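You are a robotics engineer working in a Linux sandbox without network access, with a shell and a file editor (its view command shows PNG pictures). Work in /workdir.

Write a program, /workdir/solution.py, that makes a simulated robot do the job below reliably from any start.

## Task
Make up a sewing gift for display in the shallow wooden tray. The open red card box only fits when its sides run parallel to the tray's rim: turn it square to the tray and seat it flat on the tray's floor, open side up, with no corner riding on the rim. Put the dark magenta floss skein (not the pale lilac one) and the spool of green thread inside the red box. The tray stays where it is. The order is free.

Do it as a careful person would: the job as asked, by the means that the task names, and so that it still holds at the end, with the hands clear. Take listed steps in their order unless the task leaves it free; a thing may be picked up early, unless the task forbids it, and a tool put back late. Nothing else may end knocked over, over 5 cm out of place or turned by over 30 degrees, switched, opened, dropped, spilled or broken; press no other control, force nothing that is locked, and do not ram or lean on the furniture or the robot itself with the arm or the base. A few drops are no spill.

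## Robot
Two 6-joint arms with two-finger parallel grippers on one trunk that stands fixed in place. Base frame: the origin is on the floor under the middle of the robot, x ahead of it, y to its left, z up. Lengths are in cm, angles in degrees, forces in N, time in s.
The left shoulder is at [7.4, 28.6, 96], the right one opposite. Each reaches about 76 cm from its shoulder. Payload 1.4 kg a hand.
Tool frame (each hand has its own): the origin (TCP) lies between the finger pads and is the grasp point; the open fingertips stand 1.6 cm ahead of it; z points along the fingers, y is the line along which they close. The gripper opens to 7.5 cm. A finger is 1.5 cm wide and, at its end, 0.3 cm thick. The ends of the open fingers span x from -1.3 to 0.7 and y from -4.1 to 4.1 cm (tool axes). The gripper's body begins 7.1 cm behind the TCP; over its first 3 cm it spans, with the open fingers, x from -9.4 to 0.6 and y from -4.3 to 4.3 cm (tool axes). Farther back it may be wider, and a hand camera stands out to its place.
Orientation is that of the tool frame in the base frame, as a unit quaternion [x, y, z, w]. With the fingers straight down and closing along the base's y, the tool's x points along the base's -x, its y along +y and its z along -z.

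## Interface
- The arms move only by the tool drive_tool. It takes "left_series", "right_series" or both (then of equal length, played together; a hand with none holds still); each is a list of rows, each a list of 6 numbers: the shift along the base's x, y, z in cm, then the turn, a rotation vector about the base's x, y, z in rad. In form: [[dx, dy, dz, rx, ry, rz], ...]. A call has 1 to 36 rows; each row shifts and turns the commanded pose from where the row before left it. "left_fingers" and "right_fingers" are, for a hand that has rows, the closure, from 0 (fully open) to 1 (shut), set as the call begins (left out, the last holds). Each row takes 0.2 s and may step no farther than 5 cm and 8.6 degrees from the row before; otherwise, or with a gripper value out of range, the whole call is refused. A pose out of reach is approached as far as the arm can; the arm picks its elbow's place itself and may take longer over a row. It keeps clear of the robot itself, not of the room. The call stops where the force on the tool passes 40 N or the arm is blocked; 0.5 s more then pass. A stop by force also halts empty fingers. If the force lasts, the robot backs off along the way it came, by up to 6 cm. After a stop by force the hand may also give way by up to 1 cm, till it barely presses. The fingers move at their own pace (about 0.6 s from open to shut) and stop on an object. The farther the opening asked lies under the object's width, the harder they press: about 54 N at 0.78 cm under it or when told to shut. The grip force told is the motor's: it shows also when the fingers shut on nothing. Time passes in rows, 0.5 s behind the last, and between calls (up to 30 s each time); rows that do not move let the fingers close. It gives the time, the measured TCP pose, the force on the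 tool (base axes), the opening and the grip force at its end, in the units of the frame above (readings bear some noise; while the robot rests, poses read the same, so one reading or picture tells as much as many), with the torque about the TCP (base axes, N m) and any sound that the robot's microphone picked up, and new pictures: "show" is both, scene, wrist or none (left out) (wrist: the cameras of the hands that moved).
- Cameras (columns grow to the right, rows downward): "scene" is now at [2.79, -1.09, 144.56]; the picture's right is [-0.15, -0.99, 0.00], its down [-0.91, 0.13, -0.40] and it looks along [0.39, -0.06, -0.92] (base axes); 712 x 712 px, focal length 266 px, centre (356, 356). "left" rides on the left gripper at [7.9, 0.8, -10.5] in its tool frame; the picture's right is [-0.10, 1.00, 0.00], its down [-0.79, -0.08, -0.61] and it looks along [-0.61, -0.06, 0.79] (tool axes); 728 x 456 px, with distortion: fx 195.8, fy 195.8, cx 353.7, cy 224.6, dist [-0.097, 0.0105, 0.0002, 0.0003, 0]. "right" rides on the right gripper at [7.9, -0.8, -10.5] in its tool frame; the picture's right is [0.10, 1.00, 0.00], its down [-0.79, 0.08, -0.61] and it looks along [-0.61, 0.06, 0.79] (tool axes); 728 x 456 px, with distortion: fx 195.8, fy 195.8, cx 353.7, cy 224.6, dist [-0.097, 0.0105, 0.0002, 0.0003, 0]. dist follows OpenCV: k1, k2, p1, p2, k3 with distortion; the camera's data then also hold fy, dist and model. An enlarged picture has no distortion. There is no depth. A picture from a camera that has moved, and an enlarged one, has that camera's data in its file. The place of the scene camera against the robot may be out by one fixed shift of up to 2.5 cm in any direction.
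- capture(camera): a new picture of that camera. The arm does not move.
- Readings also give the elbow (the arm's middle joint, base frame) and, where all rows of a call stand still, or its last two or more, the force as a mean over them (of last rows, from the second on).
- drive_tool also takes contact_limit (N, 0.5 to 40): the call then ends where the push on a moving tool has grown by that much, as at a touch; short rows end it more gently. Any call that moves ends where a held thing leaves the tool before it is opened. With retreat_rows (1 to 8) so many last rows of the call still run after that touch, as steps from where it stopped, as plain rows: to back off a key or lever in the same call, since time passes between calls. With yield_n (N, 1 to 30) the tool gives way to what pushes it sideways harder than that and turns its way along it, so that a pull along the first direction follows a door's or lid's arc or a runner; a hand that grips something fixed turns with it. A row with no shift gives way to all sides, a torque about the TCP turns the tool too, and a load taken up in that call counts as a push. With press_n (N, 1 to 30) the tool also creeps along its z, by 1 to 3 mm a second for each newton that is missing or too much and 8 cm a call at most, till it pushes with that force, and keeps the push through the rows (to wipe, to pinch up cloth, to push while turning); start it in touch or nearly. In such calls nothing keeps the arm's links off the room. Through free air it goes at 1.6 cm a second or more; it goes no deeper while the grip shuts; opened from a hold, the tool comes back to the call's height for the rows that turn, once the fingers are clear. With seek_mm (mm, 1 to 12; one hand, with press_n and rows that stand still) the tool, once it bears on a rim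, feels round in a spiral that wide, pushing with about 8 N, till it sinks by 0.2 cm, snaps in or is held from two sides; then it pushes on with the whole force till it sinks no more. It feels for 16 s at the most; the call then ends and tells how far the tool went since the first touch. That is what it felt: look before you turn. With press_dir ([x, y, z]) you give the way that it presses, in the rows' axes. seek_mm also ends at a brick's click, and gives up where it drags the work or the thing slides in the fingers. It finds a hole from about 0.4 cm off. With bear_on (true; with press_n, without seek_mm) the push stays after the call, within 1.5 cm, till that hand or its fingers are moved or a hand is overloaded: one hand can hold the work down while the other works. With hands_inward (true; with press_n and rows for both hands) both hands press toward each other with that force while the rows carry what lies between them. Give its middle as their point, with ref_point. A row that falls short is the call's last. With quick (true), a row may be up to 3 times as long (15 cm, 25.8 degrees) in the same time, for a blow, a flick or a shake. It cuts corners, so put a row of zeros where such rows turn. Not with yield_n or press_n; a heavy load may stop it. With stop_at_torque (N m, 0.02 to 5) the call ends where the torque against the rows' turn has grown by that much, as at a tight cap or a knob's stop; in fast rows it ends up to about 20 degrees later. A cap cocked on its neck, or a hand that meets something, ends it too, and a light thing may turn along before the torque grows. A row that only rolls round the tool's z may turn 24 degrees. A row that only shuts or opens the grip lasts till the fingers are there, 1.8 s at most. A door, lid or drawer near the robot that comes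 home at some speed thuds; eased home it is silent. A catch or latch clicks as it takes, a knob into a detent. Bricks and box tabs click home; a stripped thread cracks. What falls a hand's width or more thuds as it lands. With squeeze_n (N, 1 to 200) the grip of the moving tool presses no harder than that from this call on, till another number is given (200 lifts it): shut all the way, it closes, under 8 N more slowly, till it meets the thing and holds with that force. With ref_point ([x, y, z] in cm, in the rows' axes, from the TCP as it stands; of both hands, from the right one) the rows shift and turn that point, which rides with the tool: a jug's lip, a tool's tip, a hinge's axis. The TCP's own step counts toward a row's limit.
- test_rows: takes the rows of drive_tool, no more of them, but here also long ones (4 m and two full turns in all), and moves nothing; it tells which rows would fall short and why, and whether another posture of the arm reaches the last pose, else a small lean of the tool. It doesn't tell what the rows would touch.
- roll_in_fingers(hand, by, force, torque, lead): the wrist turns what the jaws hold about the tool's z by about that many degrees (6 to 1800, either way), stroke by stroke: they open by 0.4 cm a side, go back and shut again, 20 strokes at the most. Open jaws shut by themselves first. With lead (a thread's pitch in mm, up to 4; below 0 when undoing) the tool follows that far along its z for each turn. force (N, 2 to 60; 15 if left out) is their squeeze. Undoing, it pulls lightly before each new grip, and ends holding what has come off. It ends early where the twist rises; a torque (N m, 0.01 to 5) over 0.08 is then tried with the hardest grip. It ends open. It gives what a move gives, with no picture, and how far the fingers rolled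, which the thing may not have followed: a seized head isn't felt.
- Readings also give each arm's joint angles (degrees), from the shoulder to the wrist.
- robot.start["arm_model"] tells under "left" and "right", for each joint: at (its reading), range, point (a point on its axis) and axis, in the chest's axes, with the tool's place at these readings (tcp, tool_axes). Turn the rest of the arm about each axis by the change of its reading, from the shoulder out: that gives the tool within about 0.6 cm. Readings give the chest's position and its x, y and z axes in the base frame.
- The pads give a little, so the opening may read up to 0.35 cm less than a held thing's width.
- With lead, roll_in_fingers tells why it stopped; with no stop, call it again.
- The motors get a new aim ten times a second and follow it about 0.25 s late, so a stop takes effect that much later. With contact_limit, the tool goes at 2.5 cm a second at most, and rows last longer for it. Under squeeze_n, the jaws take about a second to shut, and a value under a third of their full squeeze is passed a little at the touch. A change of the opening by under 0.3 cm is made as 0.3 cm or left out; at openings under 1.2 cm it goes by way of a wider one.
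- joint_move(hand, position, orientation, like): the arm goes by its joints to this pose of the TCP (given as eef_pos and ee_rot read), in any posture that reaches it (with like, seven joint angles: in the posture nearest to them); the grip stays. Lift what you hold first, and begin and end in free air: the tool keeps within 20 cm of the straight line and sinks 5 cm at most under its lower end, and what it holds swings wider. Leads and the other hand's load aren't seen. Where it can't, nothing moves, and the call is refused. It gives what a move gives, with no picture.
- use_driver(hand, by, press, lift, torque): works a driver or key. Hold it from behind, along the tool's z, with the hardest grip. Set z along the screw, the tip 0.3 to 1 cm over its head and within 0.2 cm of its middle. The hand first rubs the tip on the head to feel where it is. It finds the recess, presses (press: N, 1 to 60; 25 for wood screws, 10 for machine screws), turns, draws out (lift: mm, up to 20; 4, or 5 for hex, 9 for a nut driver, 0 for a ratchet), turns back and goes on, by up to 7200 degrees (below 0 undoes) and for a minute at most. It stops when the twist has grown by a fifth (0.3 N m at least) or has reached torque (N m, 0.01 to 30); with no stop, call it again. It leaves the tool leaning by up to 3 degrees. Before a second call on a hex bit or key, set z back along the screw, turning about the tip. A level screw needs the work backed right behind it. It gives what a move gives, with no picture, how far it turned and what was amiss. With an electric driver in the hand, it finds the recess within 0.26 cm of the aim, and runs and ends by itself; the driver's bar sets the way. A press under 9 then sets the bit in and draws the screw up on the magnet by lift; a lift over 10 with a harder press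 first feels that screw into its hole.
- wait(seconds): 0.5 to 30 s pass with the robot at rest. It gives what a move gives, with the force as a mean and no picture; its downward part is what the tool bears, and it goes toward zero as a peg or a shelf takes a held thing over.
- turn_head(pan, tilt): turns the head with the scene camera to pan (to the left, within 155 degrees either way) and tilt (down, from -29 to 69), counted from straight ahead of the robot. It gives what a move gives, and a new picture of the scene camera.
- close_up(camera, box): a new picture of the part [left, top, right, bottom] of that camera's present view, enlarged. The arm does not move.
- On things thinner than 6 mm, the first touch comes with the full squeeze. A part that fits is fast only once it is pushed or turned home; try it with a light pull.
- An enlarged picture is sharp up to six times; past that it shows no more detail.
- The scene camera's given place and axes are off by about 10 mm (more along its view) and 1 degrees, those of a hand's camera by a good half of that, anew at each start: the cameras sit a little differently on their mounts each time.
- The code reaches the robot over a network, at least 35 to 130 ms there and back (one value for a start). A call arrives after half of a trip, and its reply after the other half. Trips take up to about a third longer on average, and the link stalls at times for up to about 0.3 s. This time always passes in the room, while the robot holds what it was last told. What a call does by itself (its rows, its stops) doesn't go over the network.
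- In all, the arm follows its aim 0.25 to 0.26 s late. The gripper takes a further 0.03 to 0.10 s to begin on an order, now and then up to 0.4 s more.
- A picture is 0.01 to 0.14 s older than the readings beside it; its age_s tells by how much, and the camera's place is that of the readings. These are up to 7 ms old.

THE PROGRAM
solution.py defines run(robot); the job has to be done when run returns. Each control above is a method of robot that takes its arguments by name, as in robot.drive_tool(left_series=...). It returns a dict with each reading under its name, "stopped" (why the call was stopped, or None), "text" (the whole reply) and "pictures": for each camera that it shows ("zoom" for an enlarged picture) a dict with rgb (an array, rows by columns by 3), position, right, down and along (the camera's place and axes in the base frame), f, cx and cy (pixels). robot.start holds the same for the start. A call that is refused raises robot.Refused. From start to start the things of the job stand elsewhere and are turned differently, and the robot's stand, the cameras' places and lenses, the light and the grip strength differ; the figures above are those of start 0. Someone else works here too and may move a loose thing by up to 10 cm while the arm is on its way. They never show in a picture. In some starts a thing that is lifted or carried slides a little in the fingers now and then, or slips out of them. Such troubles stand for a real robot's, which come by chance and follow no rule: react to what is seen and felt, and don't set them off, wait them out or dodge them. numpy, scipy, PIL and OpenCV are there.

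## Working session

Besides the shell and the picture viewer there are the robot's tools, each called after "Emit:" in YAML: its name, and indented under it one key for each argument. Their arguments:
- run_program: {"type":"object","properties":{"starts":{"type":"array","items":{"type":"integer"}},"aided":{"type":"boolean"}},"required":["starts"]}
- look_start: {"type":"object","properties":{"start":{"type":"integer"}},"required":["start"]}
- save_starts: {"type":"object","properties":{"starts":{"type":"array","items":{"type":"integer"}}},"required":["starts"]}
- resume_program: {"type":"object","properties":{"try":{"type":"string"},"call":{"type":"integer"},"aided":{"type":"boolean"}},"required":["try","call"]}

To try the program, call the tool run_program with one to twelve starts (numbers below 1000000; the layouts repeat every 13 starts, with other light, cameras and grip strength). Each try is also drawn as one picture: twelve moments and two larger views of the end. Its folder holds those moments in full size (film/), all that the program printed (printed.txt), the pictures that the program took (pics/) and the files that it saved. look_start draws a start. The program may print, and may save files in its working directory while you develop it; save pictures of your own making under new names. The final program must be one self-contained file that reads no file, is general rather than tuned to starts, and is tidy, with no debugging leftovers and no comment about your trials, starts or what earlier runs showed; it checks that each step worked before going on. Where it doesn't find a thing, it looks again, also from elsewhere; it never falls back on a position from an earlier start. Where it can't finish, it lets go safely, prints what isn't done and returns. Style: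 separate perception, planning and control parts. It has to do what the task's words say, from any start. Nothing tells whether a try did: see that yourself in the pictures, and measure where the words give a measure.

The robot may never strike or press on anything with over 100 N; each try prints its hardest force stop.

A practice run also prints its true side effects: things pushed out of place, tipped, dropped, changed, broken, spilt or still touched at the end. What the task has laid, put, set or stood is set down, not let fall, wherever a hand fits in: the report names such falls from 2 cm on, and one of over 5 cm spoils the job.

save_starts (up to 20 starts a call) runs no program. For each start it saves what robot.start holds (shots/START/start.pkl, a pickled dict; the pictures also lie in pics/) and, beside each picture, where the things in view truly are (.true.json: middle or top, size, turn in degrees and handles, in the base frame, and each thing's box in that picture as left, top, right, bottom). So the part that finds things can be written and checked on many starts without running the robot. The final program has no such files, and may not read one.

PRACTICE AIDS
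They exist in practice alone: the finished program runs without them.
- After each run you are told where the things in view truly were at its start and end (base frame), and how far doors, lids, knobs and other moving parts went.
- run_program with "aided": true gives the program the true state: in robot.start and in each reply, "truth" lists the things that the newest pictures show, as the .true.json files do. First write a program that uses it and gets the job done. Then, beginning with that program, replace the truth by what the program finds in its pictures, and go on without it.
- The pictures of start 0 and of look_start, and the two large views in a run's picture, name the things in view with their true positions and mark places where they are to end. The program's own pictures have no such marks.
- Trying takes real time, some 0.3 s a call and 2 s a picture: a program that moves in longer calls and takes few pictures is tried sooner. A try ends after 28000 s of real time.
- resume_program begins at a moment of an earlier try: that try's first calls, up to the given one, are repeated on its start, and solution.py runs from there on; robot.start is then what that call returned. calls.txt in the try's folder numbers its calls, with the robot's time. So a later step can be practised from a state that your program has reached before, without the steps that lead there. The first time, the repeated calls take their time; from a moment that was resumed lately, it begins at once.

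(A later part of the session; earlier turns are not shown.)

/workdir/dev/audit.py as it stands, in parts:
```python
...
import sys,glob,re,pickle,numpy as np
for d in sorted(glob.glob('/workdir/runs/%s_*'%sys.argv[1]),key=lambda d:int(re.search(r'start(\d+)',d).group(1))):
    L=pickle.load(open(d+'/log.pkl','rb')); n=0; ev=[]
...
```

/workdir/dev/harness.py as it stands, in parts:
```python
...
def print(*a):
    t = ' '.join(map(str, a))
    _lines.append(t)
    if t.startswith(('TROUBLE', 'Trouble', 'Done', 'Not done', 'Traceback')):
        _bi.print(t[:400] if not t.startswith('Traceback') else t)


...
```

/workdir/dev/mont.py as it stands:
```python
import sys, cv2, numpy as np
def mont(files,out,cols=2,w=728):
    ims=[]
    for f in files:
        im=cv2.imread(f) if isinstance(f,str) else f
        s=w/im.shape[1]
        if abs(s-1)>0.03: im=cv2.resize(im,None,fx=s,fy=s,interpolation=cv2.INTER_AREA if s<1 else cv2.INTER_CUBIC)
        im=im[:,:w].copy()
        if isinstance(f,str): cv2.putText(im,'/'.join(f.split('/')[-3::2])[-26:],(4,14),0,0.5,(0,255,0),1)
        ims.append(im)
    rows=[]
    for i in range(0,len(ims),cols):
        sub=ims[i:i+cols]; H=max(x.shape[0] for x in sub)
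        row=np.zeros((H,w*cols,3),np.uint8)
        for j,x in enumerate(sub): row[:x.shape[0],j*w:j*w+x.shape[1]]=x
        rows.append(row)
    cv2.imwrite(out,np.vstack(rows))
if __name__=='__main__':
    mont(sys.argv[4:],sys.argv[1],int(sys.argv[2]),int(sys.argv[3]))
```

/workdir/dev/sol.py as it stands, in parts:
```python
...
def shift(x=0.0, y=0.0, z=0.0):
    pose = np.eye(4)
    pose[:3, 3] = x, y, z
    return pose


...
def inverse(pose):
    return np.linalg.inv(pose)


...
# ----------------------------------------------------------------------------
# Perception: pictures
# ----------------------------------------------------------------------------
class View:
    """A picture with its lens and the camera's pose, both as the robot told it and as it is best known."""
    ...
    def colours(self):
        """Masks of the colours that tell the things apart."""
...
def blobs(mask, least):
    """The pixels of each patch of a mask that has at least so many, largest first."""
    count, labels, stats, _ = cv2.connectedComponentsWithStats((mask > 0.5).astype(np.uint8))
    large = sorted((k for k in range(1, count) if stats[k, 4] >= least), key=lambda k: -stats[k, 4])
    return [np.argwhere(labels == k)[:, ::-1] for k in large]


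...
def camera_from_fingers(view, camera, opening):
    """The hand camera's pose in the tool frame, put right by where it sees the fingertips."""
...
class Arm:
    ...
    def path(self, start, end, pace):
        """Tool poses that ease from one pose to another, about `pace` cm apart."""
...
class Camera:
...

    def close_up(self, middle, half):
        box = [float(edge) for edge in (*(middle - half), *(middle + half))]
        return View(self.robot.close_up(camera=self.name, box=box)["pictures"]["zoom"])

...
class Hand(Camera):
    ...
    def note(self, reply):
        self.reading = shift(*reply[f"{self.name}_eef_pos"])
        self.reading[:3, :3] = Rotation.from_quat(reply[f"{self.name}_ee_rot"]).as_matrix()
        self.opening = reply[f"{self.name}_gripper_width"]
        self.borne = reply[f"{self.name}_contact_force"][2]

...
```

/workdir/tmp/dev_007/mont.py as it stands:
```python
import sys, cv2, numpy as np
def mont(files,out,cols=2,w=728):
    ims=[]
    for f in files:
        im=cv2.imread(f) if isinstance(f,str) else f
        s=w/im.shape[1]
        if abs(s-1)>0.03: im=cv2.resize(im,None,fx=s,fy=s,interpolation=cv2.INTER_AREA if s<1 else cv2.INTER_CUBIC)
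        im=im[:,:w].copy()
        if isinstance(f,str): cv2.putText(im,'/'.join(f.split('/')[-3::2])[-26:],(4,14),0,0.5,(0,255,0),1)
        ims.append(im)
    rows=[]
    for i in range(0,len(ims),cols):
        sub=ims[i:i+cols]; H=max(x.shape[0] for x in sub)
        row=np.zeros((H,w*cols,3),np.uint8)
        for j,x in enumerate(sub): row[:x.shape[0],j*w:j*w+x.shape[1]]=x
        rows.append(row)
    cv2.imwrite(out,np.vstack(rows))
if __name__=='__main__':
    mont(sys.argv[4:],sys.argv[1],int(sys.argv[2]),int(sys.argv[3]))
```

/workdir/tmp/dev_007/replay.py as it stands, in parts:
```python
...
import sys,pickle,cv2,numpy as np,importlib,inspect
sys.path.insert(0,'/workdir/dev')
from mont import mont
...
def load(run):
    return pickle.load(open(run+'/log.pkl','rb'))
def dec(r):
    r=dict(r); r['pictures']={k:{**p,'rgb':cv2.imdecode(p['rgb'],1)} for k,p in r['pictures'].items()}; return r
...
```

View /workdir/tmp/a.png

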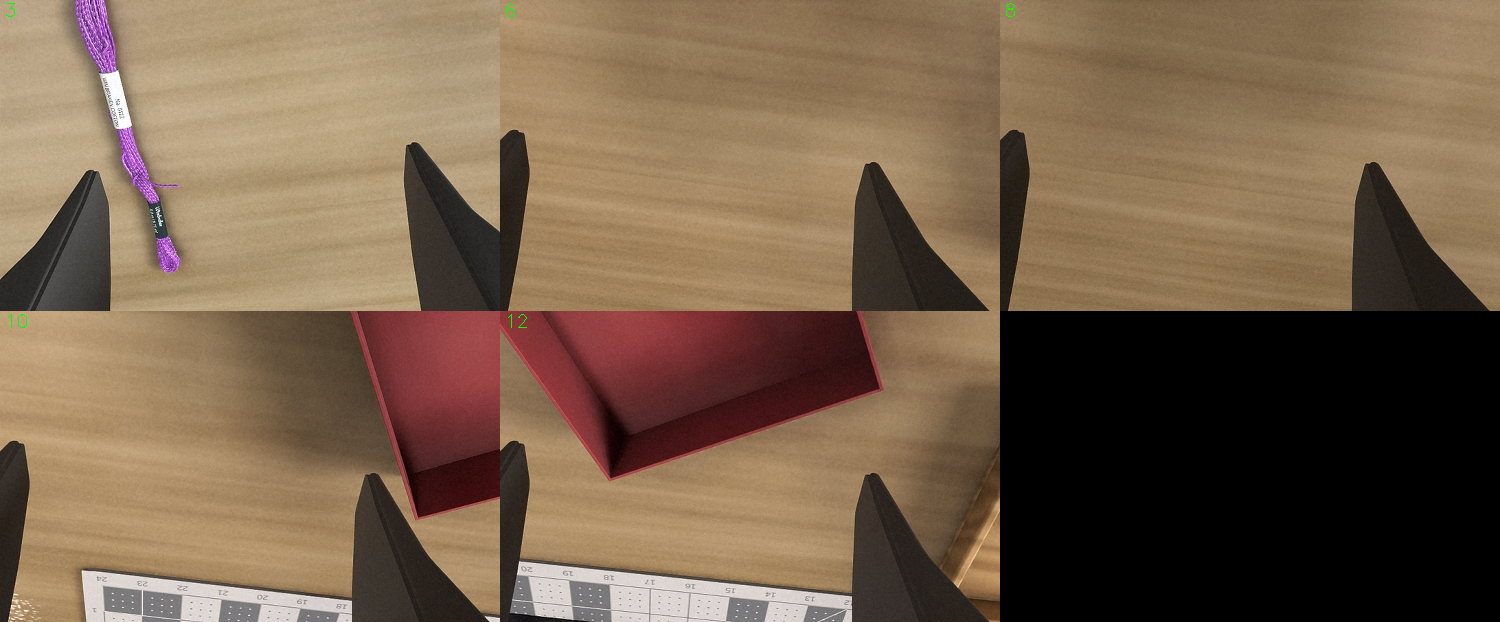

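```bash
cd /workdir; cat > dev/t22.py <<'E'
import sys,glob; sys.path.insert(0,'/workdir/dev')
from replay import *
import sol as S
ims=[]
for run in sorted(sum([glob.glob('runs/%s_*'%a) for a in sys.argv[1:]],[])):
    L=load(run)
    for n,(name,a,r) in enumerate(L):
        if name=='capture': break
        if name!='close_up': continue
        side=a['camera']; v=S.View(dec(r)['pictures']['zoom'])
        pr=L[n-1][2]; T=S.shift(*pr[side+'_eef_pos']); T[:3,:3]=S.Rotation.from_quat(pr[side+'_ee_rot']).as_matrix()
        told=S.inverse(T)@v.told
        f=S.camera_from_fingers(v,told,pr[side+'_gripper_width'])
        m=cv2.morphologyEx(v.colours['black'],cv2.MORPH_OPEN,np.ones((3,3)))
        print(run[5:],n,side,[len(b) for b in S.blobs(m,500)],'told',told[:3,3],None if f is None else f[:3,3])
        if f is None or np.linalg.norm((f-told)[:3,3])>2:
            im=v.rgb.astype(np.uint8).copy(); im[m>0]=im[m>0]//2+np.uint8([0,0,120]); cv2.putText(im,run[9:]+' %d'%n,(4,36),0,1.2,(0,255,0),2); ims.append(im)
mont(ims,'tmp/a.png',4,450)
E
python3 dev/t22.py 009
```

```text
009_start20 3 left [21459, 12367] told [  7.8    0.82 -10.39] None
009_start20 5 left [21443, 12055] told [  7.83   0.82 -10.39] [ 7.34  1.35 -9.21]
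009_start20 8 right [27663, 23855] told [  7.96  -0.67 -10.44] [  7.65  -0.6  -11.03]
009_start21 3 left [24059, 17631] told [  7.97   0.83 -10.42] [  8.37   1.37 -10.92]
009_start21 6 right [24108, 23686] told [  7.92  -0.82 -10.46] [  8.01  -0.96 -11.  ]
009_start22 3 left [22436, 20851] told [  7.84   0.84 -10.41] [  7.5    0.59 -10.11]
009_start22 6 right [25502, 23051] told [  7.96  -0.69 -10.44] [  7.61  -1.02 -10.53]
009_start23 3 left [23455, 16633] told [  7.89   0.71 -10.44] [  8.09   1.21 -10.54]
009_start23 6 right [25542, 19934] told [  7.86  -0.77 -10.45] [  7.61  -0.5  -10.58]
009_start24 3 left [24593, 22243] told [  7.84   0.85 -10.43] [  7.78   0.38 -10.89]
009_start24 6 right [24824, 21288] told [  7.93  -0.71 -10.41] [  8.78  -1.   -12.25]
009_start25 3 left [23059, 20186] told [  7.93   0.69 -10.4 ] [  8.3    0.67 -10.88]
009_start25 6 right [28052, 23531] told [  7.87  -0.73 -10.44] [  7.63  -0.64 -11.09]
009_start26 3 left [23819, 18750] told [  8.01   0.72 -10.44] [  8.38   0.91 -10.95]
009_start26 6 right [19711, 18978] told [  7.87  -0.83 -10.46] [  8.93  -0.51 -11.93]
009_start27 3 left [28114, 26826] told [  7.8    0.78 -10.42] [  7.81   0.74 -11.5 ]
009_start27 6 right [33780, 24992, 792] told [  7.91  -0.69 -10.44] None
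009_start27 8 right [25004, 23036, 945] told [  7.95  -0.69 -10.45] [  8.57  -0.95 -11.76]
009_start28 3 left [23060, 20863, 585] told [  7.82   0.81 -10.41] [  8.39   0.74 -11.3 ]
009_start28 6 right [16291, 1560] told [  7.93  -0.69 -10.42] None
009_start28 8 right [18317, 1454] told [  7.95  -0.69 -10.46] None
009_start28 10 right [19948, 2710, 1534] told [  7.98  -0.72 -10.43] None
009_start28 12 right [21034, 3425, 2602] told [  7.92  -0.71 -10.44] None
009_start29 3 left [27639, 25105] told [  7.84   0.77 -10.41] [  7.42   0.71 -10.82]
009_start29 6 right [25607, 22274] told [  7.89  -0.68 -10.45] [  8.28  -0.99 -11.86]
009_start30 3 left [27274, 23967] told [  7.84   0.83 -10.42] [ 5.99  1.17 -8.4 ]
009_start30 6 right [27982, 21152] told [  7.99  -0.68 -10.42] [  8.38  -0.64 -11.99]
009_start31 3 left [26688, 24964] told [  7.98   0.71 -10.42] [  8.22   0.63 -11.52]
009_start31 6 right [28736, 26252, 4683, 779] told [  7.84  -0.78 -10.45] None
009_start31 8 right [28654, 26723] told [  7.88  -0.82 -10.45] [  6.56  -1.08 -10.2 ]
```

View /workdir/tmp/a.png

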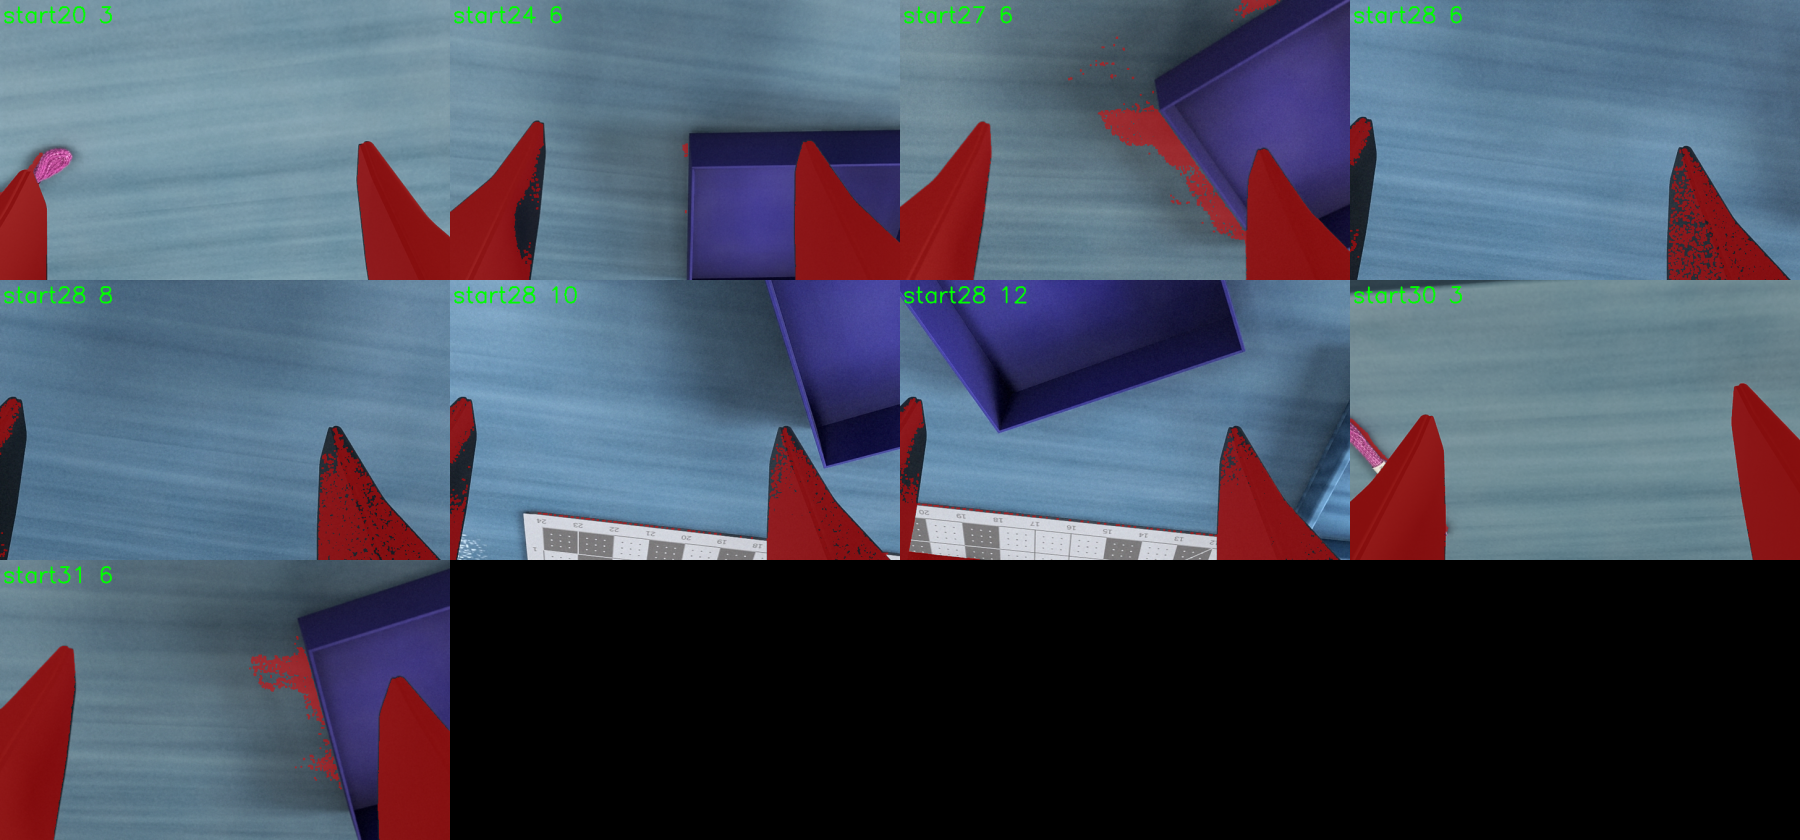

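```bash
cd /workdir; grep "^errors\|^scene\|^plan" runs/009_start30/trace.txt | cut -c1-200; sed -n '/#64 /,/#80 /p' runs/009_start30/trace.txt | cut -c1-150;  sed -n '/#86 /,/#150 /p' runs/009_start30/trace.txt | grep -v "capture\|close_up"| cut -c1-150; python3 - <<'E'
import pickle,glob,numpy as np
for d in sorted(glob.glob('/workdir/runs/009_*')):
    L=pickle.load(open(d+'/log.pkl','rb')); p=L[0][2]['pictures']
    print(d[-7:],[(round(p[s]['f'],1),round(p[s]['cx'],1),round(p[s]['cy'],1),round(p[s]['dist'][0],3)) for s in('left','right')], round(L[3][2]['pictures']['zoom']['f'],1), L[3][2]['pictures']['zoom']['age_s'] if 'age_s' in L[3][2]['pictures']['zoom'] else '')
E
```

```text
scene 78.25 tray[53.95  5.88 78.25  0.    0.    1.03] box[ 45.78 -20.31  78.26   0.     0.    40.44] skein[  45.69   31.72   78.25   -0.     -0.   -155.91] spool[38.8   8.09 78.22  0.03 -0.48  0.  ] [
plan box right 2.3 [  7.42   2.67   2.75 110.4  110.4  -29.58]
errors right [-1.85  1.8   1.71] [-0.43  0.46  2.69] cam [ 0.39  0.05 -1.57]
plan box right 2.2 [  7.42   0.67   2.75 110.4  110.4  -29.58]
scene 78.25 tray[53.94  5.8  78.25  0.    0.    1.04] box[54.57  5.89 78.69  0.12  0.24  0.58] skein[  45.69   31.74   78.25   -0.     -0.   -155.73] spool[38.79  8.1  78.23  0.05 -0.44  0.  ] ['skein
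plan skein left 0.4 [   0.55   -0.      1.31 -175.73    0.     38.96]
errors left [-3.89  2.64  3.24] [ 0.64  2.52 -0.9 ] cam [-1.85  0.34  2.02]
plan skein left 1.0 [   0.44   -0.23    1.33 -167.55   -2.58   29.54]
scene 78.25 tray[53.93  5.79 78.25  0.    0.    1.01] box[54.56  5.89 78.71  0.12  0.22  0.57] skein[  45.62   31.91   78.25   -0.     -0.   -153.72] spool[38.79  8.1  78.23  0.07 -0.47  0.  ] ['skein
plan skein left 0.9 [   0.44   -0.23    1.33 -167.55   -2.58   29.54]
errors left [-4.07  2.74  2.91] [ 0.38  2.59 -0.62] cam [-1.85  0.34  2.02]
plan skein left 0.9 [   0.44   -0.23    1.33 -167.55   -2.58   29.54]
scene 78.25 tray[53.92  5.81 78.25  0.    0.    1.02] box[54.22  6.21 78.67  0.13  0.17  1.07] skein[  55.73    5.48   78.25   -0.     -0.   -140.97] spool[38.79  8.1  78.23  0.08 -0.4   0.  ] ['spool
plan spool left 0.0 [ -0.42   0.11   2.55  20.9  158.76  -3.69]
errors left [-3.96  2.75  3.  ] [ 0.74  2.34 -0.78] cam [-1.85  0.34  2.02]
plan spool left 0.2 [ -0.55  -0.     2.51   0.   155.     0.  ]
scene 78.25 tray[53.92  5.8  78.25  0.    0.    1.  ] box[54.29  5.99 78.71  0.1   0.23  1.11] skein[  55.79    5.24   78.25   -0.     -0.   -141.43] spool[50.08  6.18 78.85  0.15 -0.35  0.  ] []
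      #64 capture scene
      #65 close_up scene
      #66 close_up scene
scene 78.25 tray[53.94  5.8  78.25  0.    0.    1.04] box[54.57  5.89 78.69  0.12  0.24  0.58] skein[  45.69   31.74   78.25   -0.     -0.   -155.73] 
plan skein left 0.4 [   0.55   -0.      1.31 -175.73    0.     38.96]
      #67 t118 l d[ 18.   -33.7    2.58] r[ 6.1  8.1 13.7] -> [ 47.79   9.38 100.81] F[-5.6  2.7 -3.2] w7.49 
      #68 capture left
      #69 close_up left
errors left [-3.89  2.64  3.24] [ 0.64  2.52 -0.9 ] cam [-1.85  0.34  2.02]
plan skein left 1.0 [   0.44   -0.23    1.33 -167.55   -2.58   29.54]
      #70 t122 l d[  1.29  19.76 -16.47] r[-8.6  2.8 49.7] -> [49.27 29.25 85.34] F[-2.3 -1.2  1.4] w3.80 
      #71 capture left
      #72 t126 l d[-0.02  1.75 -5.  ] r[-0.5  0.4  0.7] -> [49.53 30.93 80.53] F[-0.6  0.5  2.3] w3.80 
      #73 t127 l d[-0.28  0.07 -0.19] r[ 0.1  0.4 -0.3] -> [49.29 31.   80.3 ] F[ 0.5 -0.4  1.9] w3.80 
      #74 capture left
      #75 t129 l d[-0.04  0.07 -1.96] r[0.1 0.2 0.2] -> [49.07 31.12 78.18] F[-1.   0.   2.5] w3.80 
      #76 t131 l d[ 0.18 -0.05  0.16] r[ 0.  -0.4 -0.1] -> [49.41 30.99 78.41] F[-2.2  0.3 -0.5] w3.80 
      #77 capture left
      #78 t133 l d[-0.2  -0.16 -1.37] r[-0.1  0.2 -0. ] -> [49.41 30.84 78.09] F[-3.   0.5  9.2] w3.80 
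      #79 t135 l d[-0.2  -0.01 -0.5 ] r[-0.   0.5  0.2] -> [49.42 30.84 78.05] F[-2.8  0.1 10.2] w3.80 
      #80 t136 l d[0. 0. 0.] r[0. 0. 0.] -> [49.36 31.35 78.  ] F[0.4 0.6 1. ] w1.87 stopped in row 1 (left hand): the force on the tool passed its li
      #86 t150 l d[ 19.67 -35.3   -0.71] r[ 2.6  1.  13.1] -> [49.64  7.89 97.93] F[-2.2  3.7 -1. ] w7.49 
errors left [-4.07  2.74  2.91] [ 0.38  2.59 -0.62] cam [-1.85  0.34  2.02]
plan skein left 0.9 [   0.44   -0.23    1.33 -167.55   -2.58   29.54]
      #89 t155 l d[ -0.45  21.3  -13.25] r[-10.4  10.2  52.2] -> [49.46 29.43 85.6 ] F[-0.5 -1.1  1.3] w3.90 
      #91 t159 l d[-0.15  1.97 -4.92] r[-0.6  1.  -0.1] -> [49.32 31.34 80.82] F[-0.5 -0.7  1.5] w3.90 
      #93 t161 l d[-0.05  0.12 -2.14] r[ 0.  -0.1  0.1] -> [49.28 31.45 78.69] F[-0.2 -0.1  1.8] w3.90 
      #95 t163 l d[-0.22 -0.04 -1.31] r[0.  0.  0.1] -> [49.19 31.43 78.1 ] F[-0.7 -0.5  8.3] w3.90 
      #96 t164 l d[-0.13 -0.02 -0.5 ] r[-0.1  0.1  0.1] -> [49.19 31.41 78.06] F[-1.   0.8 10.4] w3.90 
      #97 t168 l d[0. 0. 0.] r[0. 0. 0.] -> [49.09 31.97 77.81] F[-3.3  1.2  8.6] w0.44 
      #98 t172 l d[0.   0.   4.21] r[0. 0. 0.] -> [48.93 31.64 80.7 ] F[ 0.1  0.  -3. ] w0.39 
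      #99 t173 l d[0.16 0.33 1.32] r[ 0.6 -0.6  0.3] -> [49.28 31.88 82.21] F[ 1.6 -0.2 -2.4] w0.39 
   held skein [  0.36   0.8    0.89 167.09  -4.46 -29.97] at [  44.91   35.16   84.04    0.17   -0.46 -147.98]
      #101 t179 l d[  9.66 -29.14  -0.1 ] r[-9.2 -5.4  7.6] -> [58.86  2.62 82.42] F[-6.   3.7  0.6] w0.39 
   held skein [  0.35   0.72   0.91 167.13  -4.15 -30.  ] at [  55.32    4.65   84.49    3.24  -13.45 -140.45]
      #103 t181 l d[-0.7   1.15 -1.43] r[ 1.2 -0.3  1.4] -> [58.43  3.48 81.17] F[ 6.3 -3.8  0.2] w0.39 
      #104 t182 l d[-0.27  0.29 -0.18] r[ 0.8  0.3 -0.5] -> [57.99  3.9  80.77] F[ 6.4 -4.  -0.9] w0.39 
      #105 t184 l d[ 0.17 -0.13  0.22] r[-0.2 -0.2 -0.4] -> [57.93  3.94 80.68] F[-3.4  0.6 -0.8] w0.39 
   held skein [  0.58   0.74   0.82 165.66 -13.57 -28.93] at [  54.27    5.54   82.67    3.12  -11.32 -132.83]
      #107 t186 l d[ 0.29  0.24 -2.  ] r[ 0.7 -1.2 -6.2] -> [58.38  4.15 79.3 ] F[ 0.4 -0.8  2.4] w0.39 
      #108 t188 l d[-0.16  0.03 -0.62] r[-0.3  0.5 -0. ] -> [58.41  4.17 79.08] F[-0.3 -0.8  2.8] w0.39 
      #109 t189 l d[-0.19  0.01 -0.4 ] r[-0.1  0.6  0. ] -> [58.34  4.17 78.68] F[-3.1  1.1  2. ] w0.39 
      #110 t190 l d[-0.12  0.01 -1.1 ] r[0.1 0.3 0.1] -> [58.47  3.92 78.59] F[-2.2  1.1  4.9] w0.39 
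      #111 t192 l d[-0.25  0.26 -0.5 ] r[0.4 0.8 0.3] -> [58.57  4.11 78.54] F[-3.   0.4  6.1] w0.39 
      #112 t194 l d[0. 0. 0.] r[0. 0. 0.] -> [59.1   3.54 78.93] F[-2.7 -0.5  5.3] w2.57 
      #113 t197 l d[0.   0.   8.17] r[0. 0. 0.] -> [57.63  4.4  84.31] F[-0.8  0.6 -2.7] w2.60 
      #114 t202 l d[-27.63  38.6   13.69] r[ 16.2 -12.3 -66.8] -> [29.94 43.09 98.59] F[-2.  -2.6 -2.6] w7.49 
scene 78.25 tray[53.92  5.81 78.25  0.    0.    1.02] box[54.22  6.21 78.67  0.13  0.17  1.07] skein[  55.73    5.48   78.25   -0.     -0.   -140.97] 
plan spool left 0.0 [ -0.42   0.11   2.55  20.9  158.76  -3.69]
      #118 t209 l d[ 20.76 -34.97  -1.02] r[ 5.8  5.1 14.1] -> [50.94  8.37 98.25] F[-5.9  3.3 -2.1] w7.49 
errors left [-3.96  2.75  3.  ] [ 0.74  2.34 -0.78] cam [-1.85  0.34  2.02]
plan spool left 0.2 [ -0.55  -0.     2.51   0.   155.     0.  ]
      #121 t212 l d[ -8.76  -3.02 -12.52] r[-1.8  0.7 25.8] -> [41.97  5.22 85.84] F[ 3.2 -3.2 -0.6] w6.01 
      #123 t216 l d[ 0.1   0.76 -4.05] r[-0.4 -1.4  0.3] -> [42.14  6.06 81.88] F[ 0.1 -0.7  2.1] w6.01 
      #125 t219 l d[ 0.05  0.01 -4.16] r[ 0.1 -1.1 -0.4] -> [42.27  5.95 78.06] F[ 1.7 -1.7  5.7] w6.01 
      #126 t220 l d[-0.08  0.12 -0.34] r[-0.3  0.2 -0.1] -> [42.27  6.   78.04] F[-0.2 -3.6  6.3] w6.01 
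      #127 t222 l d[-0.08  0.07 -0.32] r[-0.1  0.1  0.2] -> [42.27  6.   78.02] F[-0.2 -2.7  7.1] w6.01 
      #129 t223 l d[-0.02 -0.03 -0.34] r[-0.3 -1.1  0. ] -> [42.23  5.99 78.  ] F[-2.8 -0.7 11.5] w6.01 
      #130 t224 l d[ 0.02 -0.02 -0.32] r[-0.4  0.4  0. ] -> [42.23  5.98 77.98] F[-6.9  0.7 11.5] w6.01 
      #131 t226 l d[ 0.02 -0.01 -0.3 ] r[-0.2  0.3  0. ] -> [42.23  5.97 77.96] F[-7.3  3.4 13.4] w6.01 
      #132 t230 l d[0. 0. 0.] r[0. 0. 0.] -> [42.44  6.4  77.92] F[-3.8 -0.2 13.6] w2.31 
      #133 t233 l d[0.   0.   5.39] r[ 0. -0.  0.] -> [42.25  6.2  81.24] F[-0.4 -0.2 -2.5] w2.31 
      #134 t235 l d[0.19 0.2  2.07] r[ 1.3 -1.1 -0.1] -> [42.44  6.23 83.33] F[ 0.8  0.3 -2.8] w2.31 
   held spool [   0.71    0.53    2.62   -0.25 -156.46   -1.86] at [39.11  9.5  83.68 -1.52 -4.94 -0.21]
      #136 t238 l d[11.36 -3.45 -0.05] r[1.7 5.1 1.3] -> [53.76  2.68 83.51] F[-7.4  4.6 -1.2] w2.31 
   held spool [   0.74    0.54    2.7    -0.17 -155.34   -1.56] at [50.33  5.26 83.74  0.32  1.15  0.57]
      #138 t240 l d[-0.16  0.88 -0.72] r[-0.2 -1.   0.5] -> [53.55  3.76 82.68] F[10.3 -7.5 -1.1] w2.31 
      #139 t242 l d[ 0.05 -0.2   0.11] r[-0.3 -0.3  0.1] -> [53.76  3.35 83.14] F[ 0.   0.6 -2.2] w2.31 
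      #140 t243 l d[-0.16  0.21 -0.35] r[0.2 0.3 0.3] -> [53.71  3.62 82.8 ] F[ 4.3 -2.8  0.1] w2.31 
   held spool [   0.73    0.58    2.67   -0.18 -155.51   -1.59] at [50.29  6.21 82.94  0.23 -0.12  1.48]
      #142 t246 l d[-0.06 -0.07 -2.3 ] r[-0.1  0.3 -0.4] -> [53.63  3.57 80.48] F[ 1.  -0.1  1.6] w2.31 
      #143 t247 l d[ 0.02 -0.02 -1.08] r[ 0.  -0.3  0.1] -> [53.55  3.51 79.4 ] F[-0.3  0.6  1.9] w2.31 
      #144 t249 l d[ 0.1   0.04 -0.5 ] r[ 0.  -0.2  0.1] -> [53.67  3.65 78.67] F[ 0.6 -0.7  1.4] w2.31 
      #145 t250 l d[-0.02 -0.1  -0.5 ] r[ 0.1  0.2 -0.1] -> [53.72  3.31 78.64] F[-5.3  5.1  1.6] w2.31 
      #146 t252 l d[-0.07  0.24 -0.5 ] r[0.1 0.2 0.5] -> [53.82  3.51 78.58] F[ 1.2 -1.   4.5] w2.31 
      #147 t254 l d[0. 0. 0.] r[0. 0. 0.] -> [53.91  3.5  78.73] F[ 2.  -2.3  0.4] w4.21 
      #148 t258 l d[0.   0.   8.67] r[ 0. -0.  0.] -> [53.68  3.74 86.08] F[-0.2  0.4 -1.7] w4.21 
      #149 t262 l d[-23.68  39.26  11.92] r[ -4.   -7.1 -41.3] -> [29.91 42.82 98.87] F[-1.3 -3.4 -1.8] w7.49 
start20 [(195.8, 353.7, 224.6, np.float64(-0.097)), (195.8, 353.7, 224.6, np.float64(-0.097))] 865.0 0.02
start21 [(195.8, 353.7, 224.6, np.float64(-0.097)), (195.8, 353.7, 224.6, np.float64(-0.097))] 865.9 0.04
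start22 [(195.8, 353.7, 224.6, np.float64(-0.097)), (195.8, 353.7, 224.6, np.float64(-0.097))] 865.0 0.049
start23 [(195.8, 353.7, 224.6, np.float64(-0.097)), (195.8, 353.7, 224.6, np.float64(-0.097))] 865.0 0.028
start24 [(195.8, 353.7, 224.6, np.float64(-0.097)), (195.8, 353.7, 224.6, np.float64(-0.097))] 865.0 0.031
start25 [(195.8, 353.7, 224.6, np.float64(-0.097)), (195.8, 353.7, 224.6, np.float64(-0.097))] 865.0 0.056
start26 [(195.8, 353.7, 224.6, np.float64(-0.097)), (195.8, 353.7, 224.6, np.float64(-0.097))] 865.0 0.094
start27 [(195.8, 353.7, 224.6, np.float64(-0.097)), (195.8, 353.7, 224.6, np.float64(-0.097))] 865.0 0.025
start28 [(195.8, 353.7, 224.6, np.float64(-0.097)), (195.8, 353.7, 224.6, np.float64(-0.097))] 865.0 0.033
start29 [(195.8, 353.7, 224.6, np.float64(-0.097)), (195.8, 353.7, 224.6, np.float64(-0.097))] 865.0 0.047
start30 [(195.8, 353.7, 224.6, np.float64(-0.097)), (195.8, 353.7, 224.6, np.float64(-0.097))] 865.0 0.025
start31 [(195.8, 353.7, 224.6, np.float64(-0.097)), (195.8, 353.7, 224.6, np.float64(-0.097))] 865.0 0.026
```

```bash
cd /workdir; python3 - <<'E'
import pickle,glob,numpy as np,cv2,sys
sys.path.insert(0,'dev')
from mont import mont
ims=[]
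for st,s in ((30,'left'),(21,'left'),(24,'right'),(20,'left'),(28,'right'),(31,'right')):
    L=pickle.load(open('runs/009_start%d/log.pkl'%st,'rb')); p=L[0][2]['pictures']
    im=cv2.imdecode(p[s]['rgb'],1)[:,:,::-1].copy(); cv2.putText(im,'%d %s'%(st,s),(4,20),0,0.7,(0,255,0),2); ims.append(im)
    print(st,{k:v for k,v in p['scene'].items() if k in('f','cx','cy')}, p[s].keys())
mont(ims,'tmp/a.png',2,728)
E
```

```text
30 {'f': 310.8, 'cx': 356.0, 'cy': 356.0} dict_keys(['position', 'right', 'down', 'along', 'f', 'cx', 'cy', 'fy', 'dist', 'model', 'age_s', 'rgb'])
21 {'f': 308.0, 'cx': 356.0, 'cy': 356.0} dict_keys(['position', 'right', 'down', 'along', 'f', 'cx', 'cy', 'fy', 'dist', 'model', 'age_s', 'rgb'])
24 {'f': 280.3, 'cx': 356.0, 'cy': 356.0} dict_keys(['position', 'right', 'down', 'along', 'f', 'cx', 'cy', 'fy', 'dist', 'model', 'age_s', 'rgb'])
20 {'f': 271.4, 'cx': 356.0, 'cy': 356.0} dict_keys(['position', 'right', 'down', 'along', 'f', 'cx', 'cy', 'fy', 'dist', 'model', 'age_s', 'rgb'])
28 {'f': 315.9, 'cx': 356.0, 'cy': 356.0} dict_keys(['position', 'right', 'down', 'along', 'f', 'cx', 'cy', 'fy', 'dist', 'model', 'age_s', 'rgb'])
31 {'f': 319.2, 'cx': 356.0, 'cy': 356.0} dict_keys(['position', 'right', 'down', 'along', 'f', 'cx', 'cy', 'fy', 'dist', 'model', 'age_s', 'rgb'])
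```

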